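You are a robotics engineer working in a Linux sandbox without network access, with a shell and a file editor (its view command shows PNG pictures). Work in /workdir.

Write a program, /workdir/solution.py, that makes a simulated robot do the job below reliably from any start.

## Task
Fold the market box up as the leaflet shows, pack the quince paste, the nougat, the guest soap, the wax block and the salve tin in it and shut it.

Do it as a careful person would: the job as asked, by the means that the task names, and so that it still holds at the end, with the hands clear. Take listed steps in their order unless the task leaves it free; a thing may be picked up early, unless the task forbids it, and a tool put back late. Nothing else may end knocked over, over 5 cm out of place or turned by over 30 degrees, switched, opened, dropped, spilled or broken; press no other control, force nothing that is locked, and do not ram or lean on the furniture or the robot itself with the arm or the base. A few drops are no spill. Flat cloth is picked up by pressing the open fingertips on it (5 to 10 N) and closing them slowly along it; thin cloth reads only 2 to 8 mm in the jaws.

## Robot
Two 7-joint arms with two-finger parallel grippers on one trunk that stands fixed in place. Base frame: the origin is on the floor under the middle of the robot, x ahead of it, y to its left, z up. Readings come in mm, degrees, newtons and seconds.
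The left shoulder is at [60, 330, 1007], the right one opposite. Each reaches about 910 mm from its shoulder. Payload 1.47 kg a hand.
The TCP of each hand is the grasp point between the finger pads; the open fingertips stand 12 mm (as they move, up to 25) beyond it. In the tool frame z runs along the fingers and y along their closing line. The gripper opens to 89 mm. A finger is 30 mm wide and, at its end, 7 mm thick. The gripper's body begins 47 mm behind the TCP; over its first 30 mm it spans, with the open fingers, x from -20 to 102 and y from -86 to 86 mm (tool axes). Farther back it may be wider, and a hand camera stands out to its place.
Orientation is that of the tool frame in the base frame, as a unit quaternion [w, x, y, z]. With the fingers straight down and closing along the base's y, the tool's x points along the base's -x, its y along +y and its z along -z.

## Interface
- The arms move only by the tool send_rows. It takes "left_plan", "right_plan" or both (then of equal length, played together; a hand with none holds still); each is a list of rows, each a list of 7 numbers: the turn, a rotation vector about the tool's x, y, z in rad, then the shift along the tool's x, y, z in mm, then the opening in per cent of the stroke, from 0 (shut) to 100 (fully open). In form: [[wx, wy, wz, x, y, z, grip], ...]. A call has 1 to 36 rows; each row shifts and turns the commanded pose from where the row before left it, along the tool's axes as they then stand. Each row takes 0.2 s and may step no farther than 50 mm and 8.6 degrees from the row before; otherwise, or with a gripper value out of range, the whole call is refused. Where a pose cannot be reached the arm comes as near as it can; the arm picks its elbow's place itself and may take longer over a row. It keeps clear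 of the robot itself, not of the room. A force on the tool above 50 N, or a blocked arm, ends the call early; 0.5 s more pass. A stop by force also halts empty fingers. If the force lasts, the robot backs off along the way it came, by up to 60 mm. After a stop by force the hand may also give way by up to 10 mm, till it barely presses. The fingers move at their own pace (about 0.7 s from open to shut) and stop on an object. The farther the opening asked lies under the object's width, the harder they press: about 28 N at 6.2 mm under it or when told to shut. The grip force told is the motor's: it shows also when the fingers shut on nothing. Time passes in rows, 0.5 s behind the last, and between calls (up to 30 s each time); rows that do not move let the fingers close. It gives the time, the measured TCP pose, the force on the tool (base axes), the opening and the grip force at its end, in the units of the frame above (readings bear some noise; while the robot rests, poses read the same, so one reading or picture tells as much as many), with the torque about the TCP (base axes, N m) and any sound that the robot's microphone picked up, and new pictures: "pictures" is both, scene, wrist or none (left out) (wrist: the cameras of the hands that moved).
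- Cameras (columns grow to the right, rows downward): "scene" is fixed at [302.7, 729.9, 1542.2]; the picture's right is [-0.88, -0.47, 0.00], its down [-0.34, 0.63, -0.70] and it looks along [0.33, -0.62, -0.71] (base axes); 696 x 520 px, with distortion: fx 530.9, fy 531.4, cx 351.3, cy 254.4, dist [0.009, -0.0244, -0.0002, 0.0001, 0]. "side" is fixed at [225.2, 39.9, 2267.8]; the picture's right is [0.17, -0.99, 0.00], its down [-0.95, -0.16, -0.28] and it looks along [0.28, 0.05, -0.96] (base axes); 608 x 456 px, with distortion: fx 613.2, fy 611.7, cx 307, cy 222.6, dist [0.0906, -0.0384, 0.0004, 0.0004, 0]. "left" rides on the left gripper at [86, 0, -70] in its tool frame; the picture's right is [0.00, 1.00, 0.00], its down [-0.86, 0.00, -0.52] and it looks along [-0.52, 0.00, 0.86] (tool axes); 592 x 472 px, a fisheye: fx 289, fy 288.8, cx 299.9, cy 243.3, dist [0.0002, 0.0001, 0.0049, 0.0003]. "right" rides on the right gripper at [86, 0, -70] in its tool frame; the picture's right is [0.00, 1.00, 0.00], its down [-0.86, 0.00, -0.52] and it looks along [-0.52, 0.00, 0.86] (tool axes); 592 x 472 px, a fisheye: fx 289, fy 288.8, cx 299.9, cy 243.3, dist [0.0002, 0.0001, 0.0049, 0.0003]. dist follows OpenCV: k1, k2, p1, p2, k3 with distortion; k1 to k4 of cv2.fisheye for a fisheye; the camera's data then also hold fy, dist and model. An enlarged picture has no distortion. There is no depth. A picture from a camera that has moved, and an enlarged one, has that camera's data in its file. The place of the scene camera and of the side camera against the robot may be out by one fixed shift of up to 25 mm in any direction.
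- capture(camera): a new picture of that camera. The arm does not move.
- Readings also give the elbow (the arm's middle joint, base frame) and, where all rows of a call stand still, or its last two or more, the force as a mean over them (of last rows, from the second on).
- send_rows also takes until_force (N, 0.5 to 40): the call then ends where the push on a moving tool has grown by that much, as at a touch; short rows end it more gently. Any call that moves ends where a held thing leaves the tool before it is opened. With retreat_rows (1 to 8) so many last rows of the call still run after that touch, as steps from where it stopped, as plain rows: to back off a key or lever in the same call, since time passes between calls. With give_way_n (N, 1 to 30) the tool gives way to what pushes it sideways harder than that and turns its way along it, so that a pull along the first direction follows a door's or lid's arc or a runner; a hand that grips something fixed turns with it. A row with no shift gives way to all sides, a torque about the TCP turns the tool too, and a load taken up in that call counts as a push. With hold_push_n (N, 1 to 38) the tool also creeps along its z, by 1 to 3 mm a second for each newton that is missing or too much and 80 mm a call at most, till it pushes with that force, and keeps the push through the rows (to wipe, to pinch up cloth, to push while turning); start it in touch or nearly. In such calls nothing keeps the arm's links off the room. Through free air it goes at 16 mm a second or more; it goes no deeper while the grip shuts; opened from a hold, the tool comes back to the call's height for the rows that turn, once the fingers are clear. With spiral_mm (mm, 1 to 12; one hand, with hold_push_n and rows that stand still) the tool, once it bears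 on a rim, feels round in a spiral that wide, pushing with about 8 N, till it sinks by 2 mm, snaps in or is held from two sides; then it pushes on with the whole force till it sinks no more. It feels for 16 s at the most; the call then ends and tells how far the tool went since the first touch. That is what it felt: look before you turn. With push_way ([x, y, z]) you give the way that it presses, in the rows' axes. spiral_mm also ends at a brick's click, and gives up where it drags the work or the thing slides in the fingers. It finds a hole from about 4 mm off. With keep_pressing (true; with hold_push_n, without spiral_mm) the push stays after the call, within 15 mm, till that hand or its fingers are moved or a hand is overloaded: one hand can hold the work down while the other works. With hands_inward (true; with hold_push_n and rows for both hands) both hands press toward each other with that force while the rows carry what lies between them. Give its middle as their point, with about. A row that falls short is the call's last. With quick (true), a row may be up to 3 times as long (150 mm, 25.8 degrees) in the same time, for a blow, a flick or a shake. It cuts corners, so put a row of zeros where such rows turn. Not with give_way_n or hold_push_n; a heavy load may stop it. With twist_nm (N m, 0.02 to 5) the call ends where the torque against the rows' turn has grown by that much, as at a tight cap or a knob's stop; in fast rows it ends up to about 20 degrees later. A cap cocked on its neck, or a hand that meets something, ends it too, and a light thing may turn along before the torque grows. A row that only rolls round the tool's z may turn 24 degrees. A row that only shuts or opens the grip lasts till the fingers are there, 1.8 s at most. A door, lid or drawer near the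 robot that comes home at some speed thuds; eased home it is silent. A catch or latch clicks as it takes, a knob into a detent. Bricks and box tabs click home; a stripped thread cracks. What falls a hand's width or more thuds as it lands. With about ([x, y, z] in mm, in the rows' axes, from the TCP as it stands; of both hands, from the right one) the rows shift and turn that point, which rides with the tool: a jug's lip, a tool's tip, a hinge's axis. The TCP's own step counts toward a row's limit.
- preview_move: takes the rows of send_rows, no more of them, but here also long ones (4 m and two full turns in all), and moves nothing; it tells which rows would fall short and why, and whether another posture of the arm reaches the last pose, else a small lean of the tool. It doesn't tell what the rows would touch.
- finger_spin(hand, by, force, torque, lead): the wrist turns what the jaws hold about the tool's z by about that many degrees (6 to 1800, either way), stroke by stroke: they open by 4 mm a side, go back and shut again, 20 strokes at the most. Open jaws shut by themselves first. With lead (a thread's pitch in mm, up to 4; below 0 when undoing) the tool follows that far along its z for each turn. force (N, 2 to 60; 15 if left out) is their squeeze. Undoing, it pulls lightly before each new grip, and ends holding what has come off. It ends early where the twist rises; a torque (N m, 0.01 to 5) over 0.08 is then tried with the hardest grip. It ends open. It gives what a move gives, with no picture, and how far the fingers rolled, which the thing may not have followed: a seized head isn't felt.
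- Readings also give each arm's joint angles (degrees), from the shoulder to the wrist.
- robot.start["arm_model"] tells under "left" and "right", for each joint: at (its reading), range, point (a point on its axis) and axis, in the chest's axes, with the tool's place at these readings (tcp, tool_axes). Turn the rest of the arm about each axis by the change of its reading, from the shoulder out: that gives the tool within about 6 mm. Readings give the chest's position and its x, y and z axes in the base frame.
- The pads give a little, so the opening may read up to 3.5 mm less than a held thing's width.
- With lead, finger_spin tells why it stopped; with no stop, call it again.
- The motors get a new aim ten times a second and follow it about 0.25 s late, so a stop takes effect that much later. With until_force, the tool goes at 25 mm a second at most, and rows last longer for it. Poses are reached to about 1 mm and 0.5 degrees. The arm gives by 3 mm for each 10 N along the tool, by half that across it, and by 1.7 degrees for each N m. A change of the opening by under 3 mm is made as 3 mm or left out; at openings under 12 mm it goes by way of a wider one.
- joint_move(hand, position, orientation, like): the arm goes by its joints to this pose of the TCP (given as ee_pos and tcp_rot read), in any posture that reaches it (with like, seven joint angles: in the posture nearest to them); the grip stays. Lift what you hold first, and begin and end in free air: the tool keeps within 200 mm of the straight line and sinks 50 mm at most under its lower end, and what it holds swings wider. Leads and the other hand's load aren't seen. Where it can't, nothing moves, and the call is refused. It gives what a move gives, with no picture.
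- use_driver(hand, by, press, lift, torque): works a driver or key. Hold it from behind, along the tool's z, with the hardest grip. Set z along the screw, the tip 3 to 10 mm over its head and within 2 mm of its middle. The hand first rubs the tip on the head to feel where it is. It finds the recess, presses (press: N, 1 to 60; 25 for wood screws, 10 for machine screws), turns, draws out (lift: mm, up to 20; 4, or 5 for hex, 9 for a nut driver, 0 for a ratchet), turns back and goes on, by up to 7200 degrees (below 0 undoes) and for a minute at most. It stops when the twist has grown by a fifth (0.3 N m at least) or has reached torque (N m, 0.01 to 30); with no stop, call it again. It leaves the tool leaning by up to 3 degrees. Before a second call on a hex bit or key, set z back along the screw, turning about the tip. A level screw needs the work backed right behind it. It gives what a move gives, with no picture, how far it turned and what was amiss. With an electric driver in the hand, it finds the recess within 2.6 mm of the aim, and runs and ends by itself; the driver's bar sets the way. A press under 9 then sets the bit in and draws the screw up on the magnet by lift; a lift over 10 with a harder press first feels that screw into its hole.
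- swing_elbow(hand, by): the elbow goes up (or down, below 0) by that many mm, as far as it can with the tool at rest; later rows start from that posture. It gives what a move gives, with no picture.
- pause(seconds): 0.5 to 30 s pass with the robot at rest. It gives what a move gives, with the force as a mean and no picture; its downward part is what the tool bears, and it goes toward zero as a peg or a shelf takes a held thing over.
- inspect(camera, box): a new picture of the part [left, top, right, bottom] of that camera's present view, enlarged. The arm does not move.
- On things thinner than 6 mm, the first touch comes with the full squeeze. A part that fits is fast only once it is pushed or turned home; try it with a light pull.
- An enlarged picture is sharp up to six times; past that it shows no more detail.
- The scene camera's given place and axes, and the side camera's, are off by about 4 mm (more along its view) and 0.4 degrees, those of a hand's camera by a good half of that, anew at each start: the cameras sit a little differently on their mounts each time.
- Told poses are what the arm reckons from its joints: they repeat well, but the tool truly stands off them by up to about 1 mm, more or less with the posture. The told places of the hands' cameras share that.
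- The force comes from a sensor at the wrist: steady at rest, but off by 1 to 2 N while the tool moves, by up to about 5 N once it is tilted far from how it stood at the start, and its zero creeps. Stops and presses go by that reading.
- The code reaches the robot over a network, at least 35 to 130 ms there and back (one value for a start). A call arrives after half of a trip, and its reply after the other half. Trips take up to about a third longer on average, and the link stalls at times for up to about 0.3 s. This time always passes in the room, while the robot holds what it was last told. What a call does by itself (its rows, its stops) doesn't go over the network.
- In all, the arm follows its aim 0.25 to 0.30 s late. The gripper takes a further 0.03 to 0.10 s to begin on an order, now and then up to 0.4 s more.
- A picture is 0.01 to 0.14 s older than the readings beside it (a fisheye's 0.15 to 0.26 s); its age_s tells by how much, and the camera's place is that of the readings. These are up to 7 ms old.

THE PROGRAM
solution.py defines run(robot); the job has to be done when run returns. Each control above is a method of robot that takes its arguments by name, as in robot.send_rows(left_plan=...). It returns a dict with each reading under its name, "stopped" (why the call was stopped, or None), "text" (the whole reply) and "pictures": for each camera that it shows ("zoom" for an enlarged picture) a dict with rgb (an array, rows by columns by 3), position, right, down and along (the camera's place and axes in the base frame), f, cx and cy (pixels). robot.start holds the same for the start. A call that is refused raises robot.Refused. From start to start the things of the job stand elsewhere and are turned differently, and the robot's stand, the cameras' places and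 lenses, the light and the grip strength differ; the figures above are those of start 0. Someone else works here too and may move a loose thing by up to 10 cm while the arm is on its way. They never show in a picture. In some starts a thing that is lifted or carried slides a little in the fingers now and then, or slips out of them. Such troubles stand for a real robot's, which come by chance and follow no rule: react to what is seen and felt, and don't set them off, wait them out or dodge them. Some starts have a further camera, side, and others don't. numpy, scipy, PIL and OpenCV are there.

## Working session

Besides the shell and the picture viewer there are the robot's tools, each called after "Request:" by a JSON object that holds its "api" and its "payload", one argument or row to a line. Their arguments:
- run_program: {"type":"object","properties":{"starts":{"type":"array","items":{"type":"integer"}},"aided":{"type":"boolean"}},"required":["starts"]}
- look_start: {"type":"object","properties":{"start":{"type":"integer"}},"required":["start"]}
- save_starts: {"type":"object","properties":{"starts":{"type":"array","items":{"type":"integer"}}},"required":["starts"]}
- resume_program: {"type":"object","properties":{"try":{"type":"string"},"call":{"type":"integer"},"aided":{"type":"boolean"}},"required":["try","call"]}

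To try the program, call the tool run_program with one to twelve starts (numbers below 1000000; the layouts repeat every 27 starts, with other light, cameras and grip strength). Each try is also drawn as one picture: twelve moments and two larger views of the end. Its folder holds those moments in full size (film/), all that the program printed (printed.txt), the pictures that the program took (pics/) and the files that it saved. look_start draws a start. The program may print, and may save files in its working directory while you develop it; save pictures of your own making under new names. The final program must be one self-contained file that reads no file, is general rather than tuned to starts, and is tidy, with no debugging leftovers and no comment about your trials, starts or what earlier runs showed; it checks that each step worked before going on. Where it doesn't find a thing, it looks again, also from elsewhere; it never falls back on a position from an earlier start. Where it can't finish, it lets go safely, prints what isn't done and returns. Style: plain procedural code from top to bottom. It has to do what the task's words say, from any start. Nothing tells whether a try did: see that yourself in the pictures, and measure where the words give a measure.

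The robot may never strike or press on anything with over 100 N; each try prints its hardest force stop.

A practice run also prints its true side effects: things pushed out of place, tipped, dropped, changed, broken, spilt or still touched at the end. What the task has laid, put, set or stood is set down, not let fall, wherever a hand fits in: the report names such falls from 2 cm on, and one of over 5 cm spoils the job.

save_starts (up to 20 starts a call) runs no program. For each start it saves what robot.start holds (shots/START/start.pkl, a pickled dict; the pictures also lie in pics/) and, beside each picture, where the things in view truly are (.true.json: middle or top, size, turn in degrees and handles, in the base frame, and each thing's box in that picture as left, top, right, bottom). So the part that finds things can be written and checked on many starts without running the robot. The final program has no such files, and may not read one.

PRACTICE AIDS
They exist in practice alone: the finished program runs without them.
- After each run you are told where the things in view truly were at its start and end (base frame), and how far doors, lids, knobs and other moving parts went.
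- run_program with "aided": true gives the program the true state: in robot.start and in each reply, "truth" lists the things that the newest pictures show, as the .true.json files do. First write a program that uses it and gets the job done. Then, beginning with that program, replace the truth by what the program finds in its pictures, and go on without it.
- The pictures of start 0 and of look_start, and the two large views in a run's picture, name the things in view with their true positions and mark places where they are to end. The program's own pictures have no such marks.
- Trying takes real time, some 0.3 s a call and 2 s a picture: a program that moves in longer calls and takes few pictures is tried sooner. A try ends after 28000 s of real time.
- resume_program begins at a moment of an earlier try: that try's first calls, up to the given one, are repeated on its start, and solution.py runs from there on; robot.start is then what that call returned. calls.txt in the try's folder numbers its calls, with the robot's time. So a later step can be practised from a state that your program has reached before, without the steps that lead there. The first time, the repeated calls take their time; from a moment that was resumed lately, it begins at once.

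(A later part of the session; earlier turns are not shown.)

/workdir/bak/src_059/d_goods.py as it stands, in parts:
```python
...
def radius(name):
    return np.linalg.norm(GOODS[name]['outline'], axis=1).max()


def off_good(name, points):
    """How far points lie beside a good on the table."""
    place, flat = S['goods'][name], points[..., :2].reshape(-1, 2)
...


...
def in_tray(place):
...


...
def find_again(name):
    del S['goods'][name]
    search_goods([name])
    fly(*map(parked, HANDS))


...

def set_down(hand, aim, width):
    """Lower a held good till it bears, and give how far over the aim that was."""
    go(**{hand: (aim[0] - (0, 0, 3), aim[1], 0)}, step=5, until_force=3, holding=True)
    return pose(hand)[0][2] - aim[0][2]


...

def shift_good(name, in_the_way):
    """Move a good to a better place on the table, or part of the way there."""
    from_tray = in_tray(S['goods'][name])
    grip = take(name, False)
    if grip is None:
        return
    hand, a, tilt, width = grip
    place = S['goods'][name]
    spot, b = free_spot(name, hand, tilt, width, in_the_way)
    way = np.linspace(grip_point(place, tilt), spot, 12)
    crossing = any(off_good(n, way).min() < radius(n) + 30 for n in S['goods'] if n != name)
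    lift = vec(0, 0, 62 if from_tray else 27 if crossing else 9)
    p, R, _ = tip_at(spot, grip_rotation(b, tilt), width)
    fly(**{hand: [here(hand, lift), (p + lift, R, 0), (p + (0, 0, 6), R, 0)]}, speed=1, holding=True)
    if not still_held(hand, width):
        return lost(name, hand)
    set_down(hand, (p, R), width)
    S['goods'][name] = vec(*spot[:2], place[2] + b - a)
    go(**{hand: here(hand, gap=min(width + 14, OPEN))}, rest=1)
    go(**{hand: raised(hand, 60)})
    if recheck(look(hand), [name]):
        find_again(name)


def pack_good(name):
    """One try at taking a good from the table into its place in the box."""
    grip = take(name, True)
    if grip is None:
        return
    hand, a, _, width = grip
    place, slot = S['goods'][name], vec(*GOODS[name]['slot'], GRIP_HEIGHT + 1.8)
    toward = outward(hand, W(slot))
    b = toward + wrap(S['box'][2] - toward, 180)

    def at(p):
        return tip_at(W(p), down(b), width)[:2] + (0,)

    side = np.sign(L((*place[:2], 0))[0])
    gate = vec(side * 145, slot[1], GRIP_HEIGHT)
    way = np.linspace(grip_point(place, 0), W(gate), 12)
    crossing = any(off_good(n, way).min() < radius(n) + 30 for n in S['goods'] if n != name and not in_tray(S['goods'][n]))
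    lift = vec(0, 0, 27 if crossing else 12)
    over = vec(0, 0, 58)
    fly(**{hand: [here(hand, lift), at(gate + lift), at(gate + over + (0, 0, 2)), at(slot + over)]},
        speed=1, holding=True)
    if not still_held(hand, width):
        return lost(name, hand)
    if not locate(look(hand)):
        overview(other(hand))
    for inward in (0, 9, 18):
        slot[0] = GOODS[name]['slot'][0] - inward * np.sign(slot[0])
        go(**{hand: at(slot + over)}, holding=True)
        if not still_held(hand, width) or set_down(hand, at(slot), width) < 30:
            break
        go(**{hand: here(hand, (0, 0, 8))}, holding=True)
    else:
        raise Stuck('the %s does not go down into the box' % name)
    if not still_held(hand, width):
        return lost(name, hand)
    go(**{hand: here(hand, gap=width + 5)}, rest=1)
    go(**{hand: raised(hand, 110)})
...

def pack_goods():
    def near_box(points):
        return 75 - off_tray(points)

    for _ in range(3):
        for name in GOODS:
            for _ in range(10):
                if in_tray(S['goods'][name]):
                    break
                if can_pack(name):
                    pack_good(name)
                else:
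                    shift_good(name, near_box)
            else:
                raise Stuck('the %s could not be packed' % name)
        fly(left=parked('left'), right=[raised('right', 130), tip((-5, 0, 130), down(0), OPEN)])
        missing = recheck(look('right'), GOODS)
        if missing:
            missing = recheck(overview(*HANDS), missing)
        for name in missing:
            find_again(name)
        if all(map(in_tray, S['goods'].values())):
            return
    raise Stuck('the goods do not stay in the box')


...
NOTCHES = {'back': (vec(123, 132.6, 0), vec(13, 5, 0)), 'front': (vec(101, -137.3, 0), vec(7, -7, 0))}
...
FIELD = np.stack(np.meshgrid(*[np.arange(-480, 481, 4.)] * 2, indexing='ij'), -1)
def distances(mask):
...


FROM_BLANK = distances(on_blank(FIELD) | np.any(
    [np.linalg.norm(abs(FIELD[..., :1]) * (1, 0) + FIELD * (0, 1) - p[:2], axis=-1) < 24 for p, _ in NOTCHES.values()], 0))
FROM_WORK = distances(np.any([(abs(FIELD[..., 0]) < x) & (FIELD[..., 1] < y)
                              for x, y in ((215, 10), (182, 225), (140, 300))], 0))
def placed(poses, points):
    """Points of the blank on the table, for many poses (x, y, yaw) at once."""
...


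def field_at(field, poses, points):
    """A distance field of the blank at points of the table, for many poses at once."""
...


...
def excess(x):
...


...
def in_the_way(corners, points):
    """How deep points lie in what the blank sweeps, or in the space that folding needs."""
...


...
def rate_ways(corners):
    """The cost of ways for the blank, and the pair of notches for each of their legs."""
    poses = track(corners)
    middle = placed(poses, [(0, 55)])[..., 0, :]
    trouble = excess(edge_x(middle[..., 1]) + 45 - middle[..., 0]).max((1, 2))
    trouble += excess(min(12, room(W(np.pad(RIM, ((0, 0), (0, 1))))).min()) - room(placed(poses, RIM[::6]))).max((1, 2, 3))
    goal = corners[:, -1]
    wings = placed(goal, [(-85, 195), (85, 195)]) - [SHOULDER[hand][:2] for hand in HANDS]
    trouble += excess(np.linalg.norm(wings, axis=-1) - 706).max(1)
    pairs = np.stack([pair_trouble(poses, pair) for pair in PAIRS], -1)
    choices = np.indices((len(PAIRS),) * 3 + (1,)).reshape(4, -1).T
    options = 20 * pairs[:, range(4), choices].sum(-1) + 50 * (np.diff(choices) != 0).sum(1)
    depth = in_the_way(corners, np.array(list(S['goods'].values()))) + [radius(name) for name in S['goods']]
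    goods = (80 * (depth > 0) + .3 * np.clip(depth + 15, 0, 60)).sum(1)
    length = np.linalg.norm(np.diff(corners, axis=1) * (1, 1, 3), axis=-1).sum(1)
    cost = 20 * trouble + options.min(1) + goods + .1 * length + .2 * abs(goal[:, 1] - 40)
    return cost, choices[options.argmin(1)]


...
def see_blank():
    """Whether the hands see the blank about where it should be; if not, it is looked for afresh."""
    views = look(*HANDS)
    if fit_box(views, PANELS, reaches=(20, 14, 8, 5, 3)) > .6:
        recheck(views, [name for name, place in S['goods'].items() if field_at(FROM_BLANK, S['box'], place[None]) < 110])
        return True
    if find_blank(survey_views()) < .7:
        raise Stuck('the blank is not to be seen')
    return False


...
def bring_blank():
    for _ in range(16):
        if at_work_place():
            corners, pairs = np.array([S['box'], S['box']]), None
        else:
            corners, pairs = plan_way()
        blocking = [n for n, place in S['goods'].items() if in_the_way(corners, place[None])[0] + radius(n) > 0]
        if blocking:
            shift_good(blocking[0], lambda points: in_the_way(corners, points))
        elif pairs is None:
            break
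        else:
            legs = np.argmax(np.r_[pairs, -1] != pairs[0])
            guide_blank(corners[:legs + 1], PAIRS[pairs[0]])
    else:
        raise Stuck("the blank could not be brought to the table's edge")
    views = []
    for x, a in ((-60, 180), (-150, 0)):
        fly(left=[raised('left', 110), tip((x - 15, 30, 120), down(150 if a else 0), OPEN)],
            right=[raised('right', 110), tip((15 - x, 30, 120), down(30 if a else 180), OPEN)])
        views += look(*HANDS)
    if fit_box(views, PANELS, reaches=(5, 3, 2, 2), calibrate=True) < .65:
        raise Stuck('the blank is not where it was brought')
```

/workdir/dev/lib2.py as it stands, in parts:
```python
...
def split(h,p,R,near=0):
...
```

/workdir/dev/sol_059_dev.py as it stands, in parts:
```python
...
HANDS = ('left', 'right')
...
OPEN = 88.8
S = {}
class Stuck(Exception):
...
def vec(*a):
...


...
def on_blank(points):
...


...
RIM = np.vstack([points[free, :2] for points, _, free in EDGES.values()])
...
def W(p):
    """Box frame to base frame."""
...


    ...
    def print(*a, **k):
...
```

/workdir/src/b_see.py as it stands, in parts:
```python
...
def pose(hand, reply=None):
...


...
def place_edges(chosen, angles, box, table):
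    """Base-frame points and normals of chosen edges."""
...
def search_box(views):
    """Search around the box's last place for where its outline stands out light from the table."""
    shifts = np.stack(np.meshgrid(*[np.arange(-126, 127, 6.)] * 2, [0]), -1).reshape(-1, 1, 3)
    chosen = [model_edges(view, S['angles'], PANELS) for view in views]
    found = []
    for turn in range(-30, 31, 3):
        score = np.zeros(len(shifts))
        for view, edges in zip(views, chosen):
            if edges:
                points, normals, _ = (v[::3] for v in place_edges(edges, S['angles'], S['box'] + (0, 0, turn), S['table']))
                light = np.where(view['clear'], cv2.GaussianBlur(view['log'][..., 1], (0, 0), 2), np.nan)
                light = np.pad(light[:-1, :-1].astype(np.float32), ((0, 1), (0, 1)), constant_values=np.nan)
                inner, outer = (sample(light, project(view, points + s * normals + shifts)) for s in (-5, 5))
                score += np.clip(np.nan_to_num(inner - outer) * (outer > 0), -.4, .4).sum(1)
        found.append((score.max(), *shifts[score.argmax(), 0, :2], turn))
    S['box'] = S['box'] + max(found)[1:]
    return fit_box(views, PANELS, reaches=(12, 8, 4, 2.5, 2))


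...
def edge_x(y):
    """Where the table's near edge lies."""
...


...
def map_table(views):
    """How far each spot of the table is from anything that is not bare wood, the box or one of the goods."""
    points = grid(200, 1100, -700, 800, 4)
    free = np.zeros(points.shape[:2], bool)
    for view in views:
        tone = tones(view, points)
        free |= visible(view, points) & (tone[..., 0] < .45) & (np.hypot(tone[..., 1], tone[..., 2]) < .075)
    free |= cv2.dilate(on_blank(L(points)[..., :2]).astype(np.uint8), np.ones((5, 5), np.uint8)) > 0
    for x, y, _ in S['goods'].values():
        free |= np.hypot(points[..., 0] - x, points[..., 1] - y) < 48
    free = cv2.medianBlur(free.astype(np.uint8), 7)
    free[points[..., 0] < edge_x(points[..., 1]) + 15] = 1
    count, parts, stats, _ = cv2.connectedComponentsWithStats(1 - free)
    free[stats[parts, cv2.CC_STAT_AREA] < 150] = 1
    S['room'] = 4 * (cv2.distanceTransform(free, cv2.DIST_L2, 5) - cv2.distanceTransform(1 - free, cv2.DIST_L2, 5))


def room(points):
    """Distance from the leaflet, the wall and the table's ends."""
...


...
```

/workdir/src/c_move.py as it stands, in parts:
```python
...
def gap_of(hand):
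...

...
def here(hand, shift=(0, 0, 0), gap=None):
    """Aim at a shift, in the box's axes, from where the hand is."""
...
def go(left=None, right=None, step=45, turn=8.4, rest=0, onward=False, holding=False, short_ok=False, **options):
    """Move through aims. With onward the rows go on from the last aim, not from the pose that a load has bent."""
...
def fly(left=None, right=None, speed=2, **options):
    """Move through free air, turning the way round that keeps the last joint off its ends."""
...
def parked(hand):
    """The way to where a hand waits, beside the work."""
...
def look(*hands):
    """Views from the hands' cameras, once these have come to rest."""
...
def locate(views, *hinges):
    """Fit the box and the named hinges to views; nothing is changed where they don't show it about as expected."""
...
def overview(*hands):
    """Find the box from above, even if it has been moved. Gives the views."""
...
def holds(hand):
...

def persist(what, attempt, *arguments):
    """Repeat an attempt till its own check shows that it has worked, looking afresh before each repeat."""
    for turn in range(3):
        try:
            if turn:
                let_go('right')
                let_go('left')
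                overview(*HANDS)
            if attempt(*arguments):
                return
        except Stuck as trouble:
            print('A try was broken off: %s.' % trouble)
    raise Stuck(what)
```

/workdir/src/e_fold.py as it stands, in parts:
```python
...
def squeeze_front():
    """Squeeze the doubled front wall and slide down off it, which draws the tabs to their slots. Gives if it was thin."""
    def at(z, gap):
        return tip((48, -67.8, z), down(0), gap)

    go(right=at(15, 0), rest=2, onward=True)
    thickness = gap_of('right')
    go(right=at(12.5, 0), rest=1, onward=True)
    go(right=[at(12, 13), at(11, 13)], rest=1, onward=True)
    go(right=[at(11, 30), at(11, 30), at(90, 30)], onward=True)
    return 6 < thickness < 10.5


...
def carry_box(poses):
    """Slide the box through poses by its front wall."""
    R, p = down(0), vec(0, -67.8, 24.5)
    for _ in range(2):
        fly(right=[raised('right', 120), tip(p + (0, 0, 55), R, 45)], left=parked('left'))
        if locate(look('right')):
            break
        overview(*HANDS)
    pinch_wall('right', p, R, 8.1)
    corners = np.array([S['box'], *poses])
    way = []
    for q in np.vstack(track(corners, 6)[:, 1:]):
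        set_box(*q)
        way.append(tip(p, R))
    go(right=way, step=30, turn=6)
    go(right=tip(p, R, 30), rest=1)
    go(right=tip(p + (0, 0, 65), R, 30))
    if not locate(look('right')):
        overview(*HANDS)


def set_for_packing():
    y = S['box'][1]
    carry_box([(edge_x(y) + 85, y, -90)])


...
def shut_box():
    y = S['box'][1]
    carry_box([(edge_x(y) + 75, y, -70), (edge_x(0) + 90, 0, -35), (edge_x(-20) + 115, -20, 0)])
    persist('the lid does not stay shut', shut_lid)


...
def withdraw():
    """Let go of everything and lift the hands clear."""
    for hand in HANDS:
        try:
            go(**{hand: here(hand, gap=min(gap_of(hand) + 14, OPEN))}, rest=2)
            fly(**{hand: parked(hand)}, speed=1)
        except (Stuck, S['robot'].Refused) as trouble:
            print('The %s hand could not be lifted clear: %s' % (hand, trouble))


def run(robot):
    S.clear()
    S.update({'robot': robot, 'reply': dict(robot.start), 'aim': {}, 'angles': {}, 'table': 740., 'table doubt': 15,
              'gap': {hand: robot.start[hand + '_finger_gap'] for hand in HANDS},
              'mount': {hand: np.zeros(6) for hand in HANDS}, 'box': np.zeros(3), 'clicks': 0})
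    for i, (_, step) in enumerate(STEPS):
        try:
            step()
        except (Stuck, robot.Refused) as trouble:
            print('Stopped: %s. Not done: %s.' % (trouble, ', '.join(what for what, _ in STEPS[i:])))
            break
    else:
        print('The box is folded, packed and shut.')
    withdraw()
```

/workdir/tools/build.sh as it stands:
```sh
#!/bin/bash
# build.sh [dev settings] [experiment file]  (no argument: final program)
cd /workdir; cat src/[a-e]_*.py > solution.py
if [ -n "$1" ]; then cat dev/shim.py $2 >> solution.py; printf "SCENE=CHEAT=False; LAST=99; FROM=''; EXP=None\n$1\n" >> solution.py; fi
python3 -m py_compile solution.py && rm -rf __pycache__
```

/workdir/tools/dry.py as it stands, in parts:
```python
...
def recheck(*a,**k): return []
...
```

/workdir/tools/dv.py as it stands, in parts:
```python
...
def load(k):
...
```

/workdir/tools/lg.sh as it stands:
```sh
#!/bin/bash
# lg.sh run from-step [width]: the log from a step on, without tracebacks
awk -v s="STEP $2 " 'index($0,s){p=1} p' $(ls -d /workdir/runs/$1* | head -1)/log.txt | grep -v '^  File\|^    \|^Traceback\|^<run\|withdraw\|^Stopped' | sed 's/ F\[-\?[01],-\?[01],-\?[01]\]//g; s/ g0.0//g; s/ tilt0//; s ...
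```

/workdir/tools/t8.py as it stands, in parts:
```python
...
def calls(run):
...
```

```bash
cd /workdir && python3 - <<'EOF'
import pickle,numpy as np
for run in ('052_start13','052_start2'):
  f=open('runs/%s/calls.pkl'%run,'rb')
  C=[]
  while True:
    try: C.append(pickle.load(f))
    except EOFError: break
  if run.endswith('13'):
    for n,name,kw,q0,r in C:
        if n in (194,195,207,208):
            print(n,name,len(kw.get('left_plan',[])),q0)
            print(r['text'][:1100]); print()
EOF
ls runs/052_start13/film runs/052_start13/pics | head -30; grep -n "^19[3-6]" runs/052_start13/calls.txt | cut -c1-200
```

```text
194 send_rows 0 {'left': [-38.0, 61.5, 50.2, 89.6, -4.1, 47.4, -94.6], 'right': [21.8, 54.5, 9.5, 73.6, 20.3, 42.0, 104.7]}
t: 315.0
left_ee_pos: [670.3, 211.3, 770.0]
left_tcp_rot: [-0.244, -0.654, 0.676, -0.236]
left_force: [0.7, 3.4, -4.8]
left_ft_torque: [0.07, 0.03, 0.01]
left_finger_gap: 0.0
left_gripper_force: 15.0
left_joint angles: [-37.9, 61.4, 50.1, 89.6, -4.2, 47.3, -94.5]
left_elbow: [300.0, 466.2, 1117.9]
right_ee_pos: [658.3, 57.5, 770.7]
right_tcp_rot: [0.153, -0.678, 0.704, 0.146]
right_force: [-4.9, -2.4, 20.4]
right_still pressing with: 22
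right_ft_torque: [-0.15, 0.6, 0.04]
right_finger_gap: 56.4
right_gripper_force: 5.7
right_joint angles: [21.7, 54.6, 9.5, 73.5, 20.4, 42.0, 104.6]
right_elbow: [307.2, -221.8, 1134.0]
right joints allow a turn about the tool's z of: [80.0, -320.0]
chest position: [-0.6, -0.0, 1007.0]
chest axes: [[1.0, 0.0, 0.0004], [0.0, 1.0, 0.0], [-0.0004, 0.0, 1.0]]

195 send_rows 17 {'left': [-37.9, 61.4, 50.1, 89.6, -4.2, 47.3, -94.5], 'right': [21.7, 54.6, 9.5, 73.5, 20.4, 42.0, 104.6]}
t: 316.8
left_ee_pos: [670.4, 204.6, 782.8]
left_tcp_rot: [0.274, 0.804, -0.504, 0.157]
left_force: [0.4, 0.9, -0.1]
left_ft_torque: [0.05, 0.06, -0.05]
left_finger_gap: 0.0
left_gripper_force: 15.5
left_joint angles: [-32.5, 55.2, 44.1, 90.1, 2.5, 47.6, -68.3]
left_elbow: [301.1, 439.8, 1143.2]
right_ee_pos: [660.2, 56.9, 769.8]
right_tcp_rot: [0.153, -0.675, 0.707, 0.145]
right_force: [-1.1, 0.2, 2.0]
right_ft_torque: [-0.08, -0.06, -0.03]
right_finger_gap: 48.3
right_gripper_force: 4.4
right_joint angles: [21.8, 54.8, 9.3, 73.3, 20.5, 41.9, 104.9]
right_elbow: [307.0, -221.7, 1133.0]
left joints allow a turn about the tool's z of: [130.0, -270.0]
chest position: [-0.3, -0.1, 1007.0]
chest axes: [[1.0, 0.0, 0.0001], [0.0, 1.0, 0.0001], [-0.0001, -0.0001, 1.0]]
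stops so far: 1, the hardest at 50 N
stopped in row 7 (right hand): the force on the tool passed its limit at 50 N (the readings are from after the stop); the commanded pose is now the measured one

207 send_rows 0 {'left': [-32.3, 63.4, 48.4, 82.4, -3.5, 52.8, -97.2], 'right': [21.8, 50.7, 7.4, 80.9, 24.1, 38.1, 104.7]}
t: 335.4
left_ee_pos: [677.8, 188.2, 770.9]
left_tcp_rot: [-0.256, -0.622, 0.705, -0.226]
left_force: [0.1, 1.5, 0.5]
left_ft_torque: [0.01, -0.02, 0.03]
left_finger_gap: 0.0
left_gripper_force: 21.9
left_joint angles: [-32.3, 63.4, 48.4, 82.4, -3.5, 52.8, -97.3]
left_elbow: [316.1, 445.2, 1106.9]
right_ee_pos: [652.3, 34.9, 767.9]
right_tcp_rot: [0.156, -0.651, 0.73, 0.141]
right_force: [-5.0, -3.6, 20.6]
right_still pressing with: 22
right_ft_torque: [-0.13, 0.58, 0.1]
right_finger_gap: 56.1
right_gripper_force: 6.3
right_joint angles: [21.7, 50.6, 7.5, 81.1, 24.3, 37.9, 104.5]
right_elbow: [299.0, -228.0, 1152.9]
right joints allow a turn about the tool's z of: [80.0, -320.0]
chest position: [-0.7, -0.1, 1007.0]
chest axes: [[1.0, 0.0, 0.0005], [0.0, 1.0, 0.0001], [-0.0005, -0.0001, 1.0]]
stops so far: 1, the hardest at 50 N

208 send_rows 17 {'left': [-32.3, 63.4, 48.4, 82.4, -3.5, 52.8, -97.3], 'right': [21.7, 50.6, 7.5, 81.1, 24.3, 37.9, 104.5]}
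t: 339.5
left_ee_pos: [669.9, 115.7, 774.9]
left_tcp_rot: [0.122, 0.991, -0.057, -0.005]
left_force: [0.3, 0.3, 2.7]
left_ft_torque: [-0.09, 0.05, 0.01]
left_finger_gap: 0.0
left_gripper_force: 22.5
left_joint angles: [2.4, 47.4, 17.4, 84.0, 1.5, 47.9, 6.6]
left_elbow: [308.9, 304.1, 1169.0]
right_ee_pos: [652.3, 34.9, 767.8]
right_tcp_rot: [0.156, -0.651, 0.73, 0.141]
right_force: [-5.1, -3.4, 21.4]
right_still pressing with: 22
right_ft_torque: [-0.13, 0.61, 0.13]
right_finger_gap: 56.4
right_gripper_force: 6.3
right_joint angles: [21.7, 50.6, 7.5, 81.0, 24.3, 37.8, 104.5]
right_elbow: [299.0, -228.0, 1152.9]
left joints allow a turn about the tool's z of: [210.0, -190.0]
chest position: [-0.7, -0.1, 1007.0]
chest axes: [[1.0, -0.0001, 0.0006], [0.0001, 1.0, 0.0002], [-0.0006, -0.0002, 1.0]]
stops so far: 1, the hardest at 50 N

runs/052_start13/film:
00_0s.png
01_44s.png
02_96s.png
03_124s.png
04_164s.png
05_216s.png
06_302s.png
07_358s.png
08_425s.png
09_491s.png
10_529s.png
11_563s.png

runs/052_start13/pics:
000_left.json
000_left.png
000_right.json
000_right.png
000_scene.json
000_scene.png
000_side.json
000_side.png
004_left.json
004_left.png
005_right.json
005_right.png
008_left.json
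008_left.png
009_right.json
193:193 313.9 s send_rows
194:194 315.0 s send_rows
195:195 316.8 s send_rows
196:196 317.8 s send_rows
```

```bash
cd /workdir && python3 - <<'EOF'
import glob,re,collections,numpy as np
d=collections.defaultdict(list)
for f in sorted(glob.glob('runs/05[49]_*/log.txt')):
    step=''
    for l in open(f):
        m=re.match(r'==== STEP \d+ (\w+)',l)
        if m: step=m.group(1)
        m=re.match(r'\s+fit (\S+) L\d+ ([\d.]+) .*err\(([^)]*)\)',l)
        if m: d[step,m.group(1)].append((float(m.group(2)),*map(float,m.group(3).split(',')),f[5:16]))
for k,v in d.items():
    a=np.array([x[:4] for x in v]); 
    print('%-16s %-14s n%3d low %s med %.2f  maxerr %s'%(*k,len(a),np.sort(a[:,0])[:4].tolist(),np.median(a[:,0]),np.abs(a[a[:,0]>.6,1:]).max(0).tolist()))
EOF
awk 'length>120{print FILENAME": "FNR": "length}' src/*.py; tools/build.sh; python3 - <<'EOF'
import re
s=open('/workdir/solution.py').read()
for n in re.findall(r'^def (\w+)',s,re.M)+re.findall(r'^([A-Z_]+) =',s,re.M):
    if len(re.findall(r'\b'+n+r'\b',s))<2: print('unused',n)
EOF
python3 -m pyflakes solution.py 2>&1 | head
```

```text
survey           find_blank     n 21 low [0.96, 0.97, 0.98, 0.99] med 0.99  maxerr [3.3, 2.3, 0.6]
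bring_blank      see_blank      n164 low [0.11, 0.71, 0.72, 0.74] med 0.94  maxerr [3.6, 4.4, 0.7]
bring_blank      bring_blank    n 21 low [0.97, 0.98, 0.98, 0.98] med 0.99  maxerr [1.1, 2.3, 0.6]
fold_sides       @bent          n 42 low [0.77, 0.78, 0.78, 0.78] med 0.81  maxerr [1.4, 3.3, 1.0]
fold_ears        @bent          n 84 low [0.64, 0.68, 0.68, 0.7] med 0.77  maxerr [2.0, 2.4, 0.9]
fold_front       @front_over    n 21 low [0.78, 0.79, 0.8, 0.8] med 0.84  maxerr [1.5, 1.4, 0.9]
fold_front       @tabs_home     n 21 low [0.81, 0.84, 0.84, 0.85] med 0.88  maxerr [1.8, 2.1, 0.6]
fold_back        @hold_tray     n 22 low [0.69, 0.7, 0.71, 0.72] med 0.75  maxerr [2.4, 1.8, 0.6]
fold_back        @bent          n 23 low [0.59, 0.6, 0.63, 0.63] med 0.73  maxerr [2.5, 2.1, 1.1]
fold_back        @overview      n  1 low [0.82] med 0.82  maxerr [1.0, 0.3, 0.4]
fold_back        @back_up       n 21 low [0.67, 0.71, 0.72, 0.72] med 0.75  maxerr [2.2, 1.7, 1.0]
fold_flap        @bent          n 21 low [0.71, 0.72, 0.72, 0.73] med 0.75  maxerr [1.8, 1.7, 1.0]
fold_wings       @overview      n 44 low [0.68, 0.68, 0.68, 0.7] med 0.77  maxerr [1.3, 2.0, 0.6]
fold_wings       @bent          n 43 low [0.68, 0.68, 0.7, 0.72] med 0.77  maxerr [1.3, 2.0, 0.6]
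set_for_packing  @carry_box     n 42 low [0.7, 0.7, 0.73, 0.73] med 0.76  maxerr [2.2, 2.2, 0.8]
pack_goods       @pack_good     n100 low [0.62, 0.63, 0.64, 0.66] med 0.82  maxerr [2.1, 2.6, 0.8]
shut_box         @carry_box     n 38 low [0.67, 0.68, 0.68, 0.69] med 0.74  maxerr [3.4, 2.6, 0.9]
shut_box         @lid_down      n 19 low [0.63, 0.66, 0.67, 0.68] med 0.78  maxerr [5.0, 10.3, 1.6]
shut_box         @bent          n 21 low [0.33, 0.45, 0.46, 0.56] med 0.80  maxerr [2.3, 2.0, 0.7]
bring_blank      find_blank     n  1 low [0.99] med 0.99  maxerr [0.7, 2.0, 0.1]
src/b_see.py: 254: 123
src/d_goods.py: 266: 123
src/d_goods.py: 332: 123
src/d_goods.py: 397: 123
src/d_goods.py: 438: 121
src/e_fold.py: 138: 122
python3.13: No module named pyflakes
```

```bash
cd /workdir && grep -H '@lid_down' runs/059_*/log.txt | cut -c6-170; grep -A14 'STEP 5' runs/059_*/log.txt | grep '@bent' | cut -c6-200; for n in 33 9; do tools/lg.sh 059_start$n 10 200; done
```

```text
059_start10/log.txt:   fit @lid_down L45 0.71 [574.8, -17.9, 0.3] z740.2 moved [-0.8, 2.3, 0.4] err(1.8,-0.9,0.3) tilt0 
059_start14/log.txt:   fit @lid_down L47 0.74 [578.3, -16.3, 0.9] z740.1 moved [1.8, 3.9, 1.3] err(2.3,1.7,0.9) tilt0 
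059_start15/log.txt:   fit @lid_down L47 0.81 [576.2, -15.5, -0.1] z739.9 moved [2.2, 3.3, 0.1] err(2.2,0.5,-0.1) tilt0 
059_start16/log.txt:   fit @lid_down L47 0.85 [575.0, -16.5, -0.3] z740.1 moved [-1.9, 3.7, -0.4] err(1.0,0.5,-0.3) tilt0 
059_start18/log.txt:   fit @lid_down L45 0.85 [525.1, -16.2, 0.6] z739.9 moved [1.1, 3.3, 0.4] err(2.1,-0.2,0.6) tilt0 
059_start19/log.txt:   fit @lid_down L47 0.70 [575.5, -15.5, -0.2] z740.1 moved [2.1, 3.9, -0.1] err(2.5,0.5,-0.2) tilt0 
059_start21/log.txt:   fit @lid_down L44 0.82 [529.6, -17.1, -0.5] z739.9 moved [0.3, 3.3, -0.2] err(1.6,-0.1,-0.5) tilt0 
059_start22/log.txt:   fit @lid_down L41 0.73 [525.3, -18.0, 0.1] z740.7 moved [-1.0, 2.3, -0.1] err(2.3,-1.0,0.1) tilt0 
059_start33/log.txt:   fit @lid_down L55 0.91 [576.2, -16.4, -1.0] z740.5 moved [1.3, 4.1, -0.3] err(1.2,-0.4,0.0) tilt0 
059_start35/log.txt:   fit @lid_down L51 0.79 [583.4, -12.9, -1.6] z740.1 moved [4.7, 6.0, -1.0] err(3.4,2.1,-1.6) tilt0 
059_start39/log.txt:   fit @lid_down L53 0.78 [625.7, -17.2, -0.5] z740.1 moved [1.2, 2.9, -0.2] err(-0.3,-0.2,-0.5) tilt0 
059_start9/log.txt:   fit @lid_down L52 0.94 [626.7, -16.8, -0.6] z739.9 moved [0.3, 3.2, -0.2] err(0.7,-0.8,-0.6) tilt0 
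==== STEP 10 shut_box after call 342  wall 1861
#343 554s carry_box L[-317,-115,240] R[1,-68,80] g44.8 
   fit @carry_box L53 0.68 [546.8, 47.6, -89.7] z740.5 moved [0.2, 0.5, -0.1] err(0.4,0.8,0.3) 
#346 557s pinch_wall R[-1,-67,24] g31.6 
#347 558s pinch_wall R[0,-68,23] g8.0 
#348 562s carry_box R[-1,-69,25] g8.0 
#349 563s carry_box R[0,-68,25] g30.0 
#350 564s carry_box R[-1,-68,89] g30.0 
   fit @carry_box L54 0.73 [574.9, -20.5, -0.7] z740.5 moved [-1.4, -0.5, -0.7] err(-0.1,0.5,-0.7) 
#353 568s lid_down L[0,292,187] R[2,-108,81] g40.0 
#354 569s lid_down L[0,211,58] R[-1,-79,31] g40.0 
#355 572s lid_down L[0,75,121] 
#356 574s lid_down L[-1,7,81] F[-1,0,2] 
#357 576s lid_down R[1,-126,73] g40.0 
   fit @lid_down L55 0.91 [576.2, -16.4, -1.0] z740.5 moved [1.3, 4.1, -0.3] err(1.2,-0.4,0.0) 
#360 579s lid_down R[-1,-72,56] F[1,-3,-1] g40.0 
#361 580s lid_down L[1,4,67] F[-1,3,4] R[0,-76,55] F[1,-3,-1] g40.0 
#362 582s lid_down R[1,-123,76] g40.0 
#363 583s lid_down L[1,1,56] F[0,1,2] 
#364 584s lid_down L[1,61,135] 
   fit @bent L56 0.78 [576.4, -17.2, -1.0] z740.5 moved [0.2, -0.8, -0.1] err(0.5,-1.2,-0.0) 
   scan L56 lid 90 true 92.4
The box is folded, packed and shut.
wall 1988 sim 596
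==== STEP 10 shut_box after call 322  wall 1766
#323 509s carry_box L[-356,-169,239] R[0,-68,79] g44.8 
   fit @carry_box L50 0.83 [596.5, 5.4, -90.5] z739.9 moved [0.3, -0.8, -0.1] err(1.6,-0.5,-0.5) 
#326 512s pinch_wall R[0,-68,24] g32.0 
#327 513s pinch_wall R[0,-68,24] g8.0 
#328 517s carry_box R[0,-68,24] F[0,0,3] g8.0 
#329 518s carry_box R[0,-67,23] g30.1 
#330 520s carry_box R[0,-67,90] g30.1 
   fit @carry_box L51 0.81 [626.5, -20.0, -0.4] z739.9 moved [0.4, 0.0, -0.4] err(0.5,0.0,-0.4) 
#333 523s lid_down L[-1,291,188] R[0,-109,81] g40.0 
#334 525s lid_down L[1,212,58] R[1,-80,31] g40.0 
#335 527s lid_down L[0,75,120] 
#336 529s lid_down L[0,6,82] 
#337 531s lid_down R[0,-125,73] g40.0 
   fit @lid_down L52 0.94 [626.7, -16.8, -0.6] z739.9 moved [0.3, 3.2, -0.2] err(0.7,-0.8,-0.6) 
#340 534s lid_down R[0,-74,56] F[0,-2,-2] g40.0 
#341 536s lid_down L[0,4,68] F[0,2,4] R[0,-76,55] F[0,-3,-2] g40.0 
#342 537s lid_down R[1,-124,75] g40.0 
#343 538s lid_down L[1,2,56] F[0,0,2] 
#344 540s lid_down L[0,60,135] 
   fit @bent L53 0.86 [628.1, -18.0, -0.7] z739.9 moved [1.3, -1.2, -0.1] err(2.1,-2.0,-0.7) 
   scan L53 lid 92 true 93.7
The box is folded, packed and shut.
wall 1919 sim 551
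```

```bash
cd /workdir && python3 - <<'EOF'
def sub(p, pairs):
    s=open(p).read()
    for a,b in pairs:
        assert s.count(a)==1,(p,a,s.count(a))
        s=s.replace(a,b)
    open(p,'w').write(s)

sub('src/b_see.py',[("""                points, normals, _ = (v[::3] for v in place_edges(edges, S['angles'], S['box'] + (0, 0, turn), S['table']))
""","""                turned = S['box'] + (0, 0, turn)
                points, normals, _ = (v[::3] for v in place_edges(edges, S['angles'], turned, S['table']))
"""),
("""    count, parts, stats, _ = cv2.connectedComponentsWithStats(1 - free)""","""    _, parts, stats, _ = cv2.connectedComponentsWithStats(1 - free)""")])

sub('src/c_move.py',[("""def persist(what, attempt, *arguments):""",'''def put_down(hand):
    """Lower a good that the hand may be carrying till it bears, and ease the fingers."""
    if holds(hand) and gap_of(hand) > 25:
        p, R = pose(hand)
        go(**{hand: (vec(p[0], p[1], S['table'] + 26), R, 0)}, step=5, until_force=3, holding=True, short_ok=True)
    go(**{hand: here(hand, gap=min(gap_of(hand) + 14, OPEN))}, rest=2, short_ok=True)


def persist(what, attempt, *arguments):''')])

sub('src/d_goods.py',[
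("""    del S['goods'][name]
    search_goods""","""    S['goods'].pop(name, None)
    search_goods"""),
("""    crossing = any(off_good(n, way).min() < radius(n) + 30 for n in S['goods'] if n != name and not in_tray(S['goods'][n]))
    lift = vec(0, 0, 27 if crossing else 12)
""","""    lift = vec(0, 0, 27 if passes_others(name, way) else 12)
"""),
("""    crossing = any(off_good(n, way).min() < radius(n) + 30 for n in S['goods'] if n != name)
    lift = vec(0, 0, 62 if from_tray else 27 if crossing else 9)
""","""    lift = vec(0, 0, 62 if from_tray else 27 if passes_others(name, way) else 9)
"""),
("""def set_down(hand, aim, width):""","""def set_down(hand, aim):"""),
("""    set_down(hand, (p, R), width)""","""    set_down(hand, (p, R))"""),
("""set_down(hand, at(slot), width) < 30""","""set_down(hand, at(slot)) < 30"""),
("""def shift_good(name, in_the_way):""",'''def passes_others(name, way):
    """Whether a good's way leads close by another one that lies on the table."""
    return any(off_good(n, way).min() < radius(n) + 30
               for n, place in S['goods'].items() if n != name and not in_tray(place))


def shift_good(name, in_the_way):'''),
("""def pack_goods():""",'''def try_with(name, attempt, *arguments):
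    """One try at moving a good. If it is broken off, the good is set down and looked for afresh."""
    try:
        attempt(name, *arguments)
    except Stuck as trouble:
        print('A try was broken off: %s.' % trouble)
        for hand in HANDS:
            put_down(hand)
        find_again(name)


def pack_goods():'''),
("""                    pack_good(name)
                else:
                    shift_good(name, near_box)""","""                    try_with(name, pack_good)
                else:
                    try_with(name, shift_good, near_box)"""),
("""            shift_good(blocking[0], lambda points: in_the_way(corners, points))""",
 """            try_with(blocking[0], shift_good, lambda points: in_the_way(corners, points))"""),
("""FROM_BLANK = distances(on_blank(FIELD) | np.any(
    [np.linalg.norm(abs(FIELD[..., :1]) * (1, 0) + FIELD * (0, 1) - p[:2], axis=-1) < 24 for p, _ in NOTCHES.values()], 0))
""","""FROM_BLANK = distances(on_blank(FIELD) | np.any(
    [np.hypot(abs(FIELD[..., 0]) - p[0], FIELD[..., 1] - p[1]) < 24 for p, _ in NOTCHES.values()], 0))
"""),
("""    trouble += excess(min(12, room(W(np.pad(RIM, ((0, 0), (0, 1))))).min()) - room(placed(poses, RIM[::6]))).max((1, 2, 3))
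""","""    clearance = min(12, room(placed(S['box'], RIM)).min())
    trouble += excess(clearance - room(placed(poses, RIM[::6]))).max((1, 2, 3))
"""),
("""        recheck(views, [name for name, place in S['goods'].items() if field_at(FROM_BLANK, S['box'], place[None]) < 110])
""","""        recheck(views, [n for n, place in S['goods'].items() if field_at(FROM_BLANK, S['box'], place[None]) < 110])
"""),
])

sub('src/e_fold.py',[
('''    """Squeeze the doubled front wall and slide down off it, which draws the tabs to their slots. Gives if it was thin."""''',
 '''    """Squeeze the doubled front wall and draw its tabs down to their slots. Gives whether it had closed up."""'''),
('''    """Slide the box through poses by its front wall."""''','''    """Slide the box by its front wall through the poses that still lie ahead of it."""'''),
("""    corners = np.array([S['box'], *poses])
""","""    corners = np.array([S['box'], *[q for q in poses[:-1] if q[2] > S['box'][2]], poses[-1]])
"""),
("""    if not locate(look('right')):
        overview(*HANDS)


def set_for_packing""","""    if not locate(look('right')):
        overview(*HANDS)
    return np.abs((S['box'] - poses[-1]) * (1, 1, 2)).max() < 20


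def set_for_packing"""),
("""    carry_box([(edge_x(y) + 85, y, -90)])""","""    persist('the box could not be slid back onto the table', carry_box, [(edge_x(y) + 85, y, -90)])"""),
("""    carry_box([(edge_x(y) + 75, y, -70), (edge_x(0) + 90, 0, -35), (edge_x(-20) + 115, -20, 0)])
""","""    poses = [(edge_x(y) + 75, y, -70), (edge_x(0) + 90, 0, -35), (edge_x(-20) + 115, -20, 0)]
    persist('the box could not be turned for shutting', carry_box, poses)
"""),
("""            go(**{hand: here(hand, gap=min(gap_of(hand) + 14, OPEN))}, rest=2)
            fly(**{hand: parked(hand)}, speed=1)""","""            put_down(hand)
            fly(**{hand: parked(hand)}, speed=1)"""),
("""        except (Stuck, robot.Refused) as trouble:
            print('Stopped""","""        except Exception as trouble:
            print('Stopped"""),
])
EOF
awk 'length>120{print FILENAME": "FNR": "length}' src/*.py; grep -n "S\['box'\]\[2\]\|wrap(corners" src/d_goods.py | head; tools/build.sh && timeout 560 python3 tools/dry.py 0 20 2>&1 | tail -12
```

```text
263:    b = toward + wrap(S['box'][2] - toward, 180)
494:    set_box(*corners[-1, :2], wrap(corners[-1, 2]))
0 x407 y40 n 276 t372 jm 5 | 
20 x491 y40 n 310 t398 jm 6 | 
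```

```bash
cd /workdir && tools/build.sh && cp solution.py bak/solution_v1.py && wc -l solution.py && grep -c "truth\|pickle\|open(" solution.py; ls runs | sed 's/.*start//' | sort -n | uniq | tr '\n' ' '
```

```text
1852 solution.py
0
0 1 2 4 5 7 9 10 11 12 13 14 15 16 18 19 20 21 22 28 30 33 34 35 38 39 44 52 
```

Request:
{"api": "run_program", "payload": {
  "starts": [131,132,134,108,109,111,110,121,133,115,119,125]
}}

```text
start 131: the program ran to its end; ended at 573 s after 346 calls; force stops 0; side effects: none; picture: runs/060_start131/film.png
truly, at the start (base frame, mm): market box middle [618.0, 95.0, 741.0], turned 23.0 degrees; quince paste middle [576.0, -149.0, 750.0], turned -27.0 degrees; market box inside top [618.0, 96.0, 742.0], turned 23.0 degrees; nougat middle [509.0, -261.0, 750.0], turned 107.0 degrees; guest soap middle [778.0, -129.0, 750.0], turned -74.0 degrees; wax block middle [619.0, 484.0, 750.0], turned 98.0 degrees; salve tin middle [779.0, 349.0, 750.0], turned 79.0 degrees; market box left lid wing middle [451.0, 231.0, 741.0], turned to 0.0 degrees (shut 90.0, open 0.0); market box left back ear middle [479.0, 139.0, 741.0], turned to 0.0 degrees (shut 90.0, open 0.0); market box lid middle [546.0, 267.0, 741.0], turned to -0.0 degrees (shut 90.0, open 0.0); market box back wall middle [581.0, 183.0, 741.0], turned to -0.0 degrees (shut 90.0, open 0.0); market box lid flap middle [512.0, 348.0, 741.0], turned to 0.0 degrees (shut 90.0, open 0.0); market box left side middle [516.0, 51.0, 741.0], turned to -0.0 degrees (shut 90.0, open 0.0); market box right lid wing middle [638.0, 310.0, 741.0], turned to 0.0 degrees (shut 90.0, open 0.0); market box right back ear middle [684.0, 226.0, 741.0], turned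 to 0.0 degrees (shut 90.0, open 0.0); market box left front ear middle [553.0, -38.0, 741.0], turned to -0.0 degrees (shut 90.0, open 0.0)
truly, at the end (base frame, mm): market box middle [578.0, -15.0, 741.0], turned 0.0 degrees; quince paste middle [617.0, -45.0, 752.0], turned -180.0 degrees; market box inside top [578.0, -14.0, 742.0], turned 0.0 degrees; nougat middle [539.0, -44.0, 752.0], turned -1.0 degrees; guest soap middle [580.0, 15.0, 752.0], turned 90.0 degrees; salve tin middle [632.0, 7.0, 752.0], turned 73.0 degrees; market box left front ear middle [522.0, -84.0, 766.0], turned to 89.6 degrees (shut 90.0, open 0.0); market box wall top middle [579.0, -83.0, 792.0], turned to 83.7 degrees (shut 90.0, open 0.0); market box front wall middle [579.0, -86.0, 767.0], turned to 89.5 degrees (shut 90.0, open 0.0); market box inner wall middle [579.0, -80.0, 768.0], turned to 95.5 degrees (shut 90.0, open 0.0); market box lid flap middle [579.0, -76.0, 769.0], turned to 86.7 degrees (shut 90.0, open 0.0); market box left back ear middle [519.0, 52.0, 766.0], turned to 89.5 degrees (shut 90.0, open 0.0); market box back wall middle [578.0, 56.0, 767.0], turned to 87.6 degrees (shut 90.0, open 0.0); market box right front ear middle [636.0, -83.0, 767.0], turned to 89.6 degrees (shut 90.0, open 0.0); market box left side middle [492.0, -16.0, 767.0], turned to 90.0 degrees (shut 90.0, open 0.0); market box left lid wing middle [497.0, -13.0, 772.0], turned to 91.9 degrees (shut 90.0, open 0.0)
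truly, parts that move: market box left lid wing turns from 90 (shut) to 0 (open) degrees: 0 at the start, -0.1 to 172 on the way, 91.9 at the end; market box left back ear turns from 90 (shut) to 0 (open) degrees: 0 at the start, -3.8 to 170.5 on the way, 89.5 at the end; market box lid turns from 90 (shut) to 0 (open) degrees: -0 at the start, -0.6 to 93.1 on the way, 93.1 at the end; market box back wall turns from 90 (shut) to 0 (open) degrees: -0 at the start, -1.8 to 90.5 on the way, 87.6 at the end; market box lid flap turns from 90 (shut) to 0 (open) degrees: 0 at the start, 0 to 106.3 on the way, 86.7 at the end; market box left side turns from 90 (shut) to 0 (open) degrees: -0 at the start, -1.7 to 138 on the way, 90 at the end; market box right lid wing turns from 90 (shut) to 0 (open) degrees: 0 at the start, 0 to 172 on the way, 92.4 at the end; market box right back ear turns from 90 (shut) to 0 (open) degrees: 0 at the start, -5 to 168.3 on the way, 89.7 at the end
The box is folded, packed and shut.

start 132: the program ran to its end; ended at 536 s after 314 calls; force stops 0; side effects: none; picture: runs/060_start132/film.png
truly, at the start (base frame, mm): market box middle [566.0, -119.0, 741.0], turned 24.0 degrees; quince paste middle [455.0, -293.0, 750.0], turned -73.0 degrees; market box inside top [565.0, -118.0, 742.0], turned 24.0 degrees; nougat middle [531.0, -404.0, 750.0], turned -94.0 degrees; guest soap middle [776.0, -381.0, 750.0], turned -41.0 degrees; wax block middle [569.0, 231.0, 750.0], turned -166.0 degrees; salve tin middle [642.0, 333.0, 750.0], turned 149.0 degrees; market box right lid wing middle [580.0, 96.0, 741.0], turned to 0.0 degrees (shut 90.0, open 0.0); market box lid flap middle [454.0, 131.0, 741.0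], turned to 0.0 degrees (shut 90.0, open 0.0); market box lid middle [489.0, 52.0, 741.0], turned to -0.0 degrees (shut 90.0, open 0.0); market box left front ear middle [504.0, -253.0, 741.0], turned to -0.0 degrees (shut 90.0, open 0.0); market box inner wall middle [628.0, -258.0, 741.0], turned to -0.0 degrees (shut 90.0, open 0.0); market box wall top middle [617.0, -233.0, 741.0], turned to -0.0 degrees (shut 90.0, open 0.0); market box front wall middle [605.0, -207.0, 741.0], turned to -0.0 degrees (shut 90.0, open 0.0); market box right back ear middle [628.0, 13.0, 741.0], turned to 0.0 degrees (shut 90.0, open 0.0); market box back wall middle [527.0, -32.0, 741.0], turned to -0.0 degrees (shut 90.0, open 0.0)
truly, at the end (base frame, mm): market box middle [525.0, -15.0, 741.0], turned -1.0 degrees; quince paste middle [567.0, -43.0, 752.0], turned -1.0 degrees; market box inside top [525.0, -14.0, 742.0], turned -1.0 degrees; nougat middle [486.0, -47.0, 752.0], turned 179.0 degrees; guest soap middle [525.0, 15.0, 752.0], turned 90.0 degrees; wax block middle [471.0, 11.0, 752.0], turned 178.0 degrees; salve tin middle [577.0, 11.0, 752.0], turned 147.0 degrees; market box wall top middle [524.0, -83.0, 792.0], turned to 84.3 degrees (shut 90.0, open 0.0); market box left front ear middle [467.0, -82.0, 766.0], turned to 89.6 degrees (shut 90.0, open 0.0); market box front wall middle [524.0, -86.0, 767.0], turned to 89.5 degrees (shut 90.0, open 0.0); market box inner wall middle [524.0, -80.0, 767.0], turned to 94.9 degrees (shut 90.0, open 0.0); market box lid flap middle [524.0, -77.0, 769.0], turned to 88.7 degrees (shut 90.0, open 0.0); market box left back ear middle [467.0, 54.0, 766.0], turned to 89.6 degrees (shut 90.0, open 0.0); market box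 right front ear middle [582.0, -84.0, 767.0], turned to 89.6 degrees (shut 90.0, open 0.0); market box back wall middle [526.0, 56.0, 767.0], turned to 89.4 degrees (shut 90.0, open 0.0); market box right back ear middle [585.0, 52.0, 767.0], turned to 89.5 degrees (shut 90.0, open 0.0)
truly, parts that move: market box right lid wing turns from 90 (shut) to 0 (open) degrees: 0 at the start, -0.3 to 172 on the way, 92.4 at the end; market box lid flap turns from 90 (shut) to 0 (open) degrees: 0 at the start, 0 to 104.2 on the way, 88.7 at the end; market box lid turns from 90 (shut) to 0 (open) degrees: -0 at the start, -0.7 to 91.4 on the way, 91.4 at the end; market box left front ear turns from 90 (shut) to 0 (open) degrees: -0 at the start, -8 to 169.1 on the way, 89.6 at the end; market box inner wall turns from 90 (shut) to 0 (open) degrees: -0 at the start, -0 to 108.5 on the way, 94.9 at the end; market box wall top turns from 90 (shut) to 0 (open) degrees: -0 at the start, -0 to 100 on the way, 84.3 at the end; market box front wall turns from 90 (shut) to 0 (open) degrees: -0 at the start, -0.7 to 91.1 on the way, 89.5 at the end; market box right back ear turns from 90 (shut) to 0 (open) degrees: 0 at the start, -5.5 to 172 on the way, 89.5 at the end
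The box is folded, packed and shut.

start 134: the program ran to its end; ended at 477 s after 284 calls; force stops 0; side effects: none; picture: runs/060_start134/film.png
truly, at the start (base frame, mm): market box middle [588.0, -37.0, 741.0], turned -31.0 degrees; quince paste middle [570.0, -400.0, 750.0], turned -169.0 degrees; market box inside top [588.0, -36.0, 742.0], turned -31.0 degrees; nougat middle [561.0, -321.0, 750.0], turned 38.0 degrees; guest soap middle [671.0, -306.0, 750.0], turned 59.0 degrees; wax block middle [595.0, 292.0, 750.0], turned -64.0 degrees; salve tin middle [498.0, 278.0, 750.0], turned -126.0 degrees; market box inner wall middle [510.0, -168.0, 741.0], turned to -0.0 degrees (shut 90.0, open 0.0); market box wall top middle [524.0, -144.0, 741.0], turned to -0.0 degrees (shut 90.0, open 0.0); market box front wall middle [539.0, -120.0, 741.0], turned to -0.0 degrees (shut 90.0, open 0.0); market box left back ear middle [541.0, 102.0, 741.0], turned to 0.0 degrees (shut 90.0, open 0.0); market box left side middle [492.0, 20.0, 741.0], turned to -0.0 degrees (shut 90.0, open 0.0); market box right front ear middle [634.0, -177.0, 741.0], turned to -0.0 degrees (shut 90.0, open 0.0); market box left front ear middle [442.0, -64.0, 741.0], turned to -0.0 degrees (shut 90.0, open 0.0); market box left lid wing middle [598.0, 179.0, 741.0], turned to 0.0 degrees (shut 90.0, open 0.0); market box back wall middle [637.0, 45.0, 741.0], turned to -0.0 degrees (shut 90.0, open 0.0)
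truly, at the end (base frame, mm): market box middle [530.0, -15.0, 741.0], turned 0.0 degrees; market box inside top [530.0, -14.0, 742.0], turned 0.0 degrees; nougat middle [491.0, -45.0, 752.0], turned -180.0 degrees; guest soap middle [529.0, 13.0, 752.0], turned -91.0 degrees; wax block middle [479.0, 8.0, 752.0], turned -61.0 degrees; salve tin middle [582.0, 8.0, 752.0], turned -127.0 degrees; market box wall top middle [530.0, -83.0, 792.0], turned to 84.0 degrees (shut 90.0, open 0.0); market box left front ear middle [473.0, -83.0, 766.0], turned to 89.6 degrees (shut 90.0, open 0.0); market box front wall middle [530.0, -86.0, 767.0], turned to 89.5 degrees (shut 90.0, open 0.0); market box inner wall middle [530.0, -80.0, 767.0], turned to 95.1 degrees (shut 90.0, open 0.0); market box lid flap middle [530.0, -76.0, 768.0], turned to 86.4 degrees (shut 90.0, open 0.0); market box left back ear middle [471.0, 52.0, 766.0], turned to 89.5 degrees (shut 90.0, open 0.0); market box right front ear middle [588.0, -83.0, 767.0], turned to 89.6 degrees (shut 90.0, open 0.0); market box back wall middle [530.0, 56.0, 767.0], turned to 87.7 degrees (shut 90.0, open 0.0); market box left side middle [444.0, -16.0, 767.0], turned to 90.3 degrees (shut 90.0, open 0.0); market box right back ear middle [589.0, 53.0, 767.0], turned to 89.7 degrees (shut 90.0, open 0.0)
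truly, parts that move: market box inner wall turns from 90 (shut) to 0 (open) degrees: -0 at the start, -0 to 108.4 on the way, 95.1 at the end; market box wall top turns from 90 (shut) to 0 (open) degrees: -0 at the start, -0 to 100.1 on the way, 84 at the end; market box front wall turns from 90 (shut) to 0 (open) degrees: -0 at the start, -0.7 to 90.9 on the way, 89.5 at the end; market box left back ear turns from 90 (shut) to 0 (open) degrees: 0 at the start, -4.2 to 169.1 on the way, 89.5 at the end; market box left side turns from 90 (shut) to 0 (open) degrees: -0 at the start, -0 to 138.3 on the way, 90.3 at the end; market box right front ear turns from 90 (shut) to 0 (open) degrees: -0 at the start, -6.6 to 169.9 on the way, 89.6 at the end; market box left front ear turns from 90 (shut) to 0 (open) degrees: -0 at the start, -4.2 to 170.3 on the way, 89.6 at the end; market box left lid wing turns from 90 (shut) to 0 (open) degrees: 0 at the start, -0.1 to 172 on the way, 92.3 at the end
The box is folded, packed and shut.

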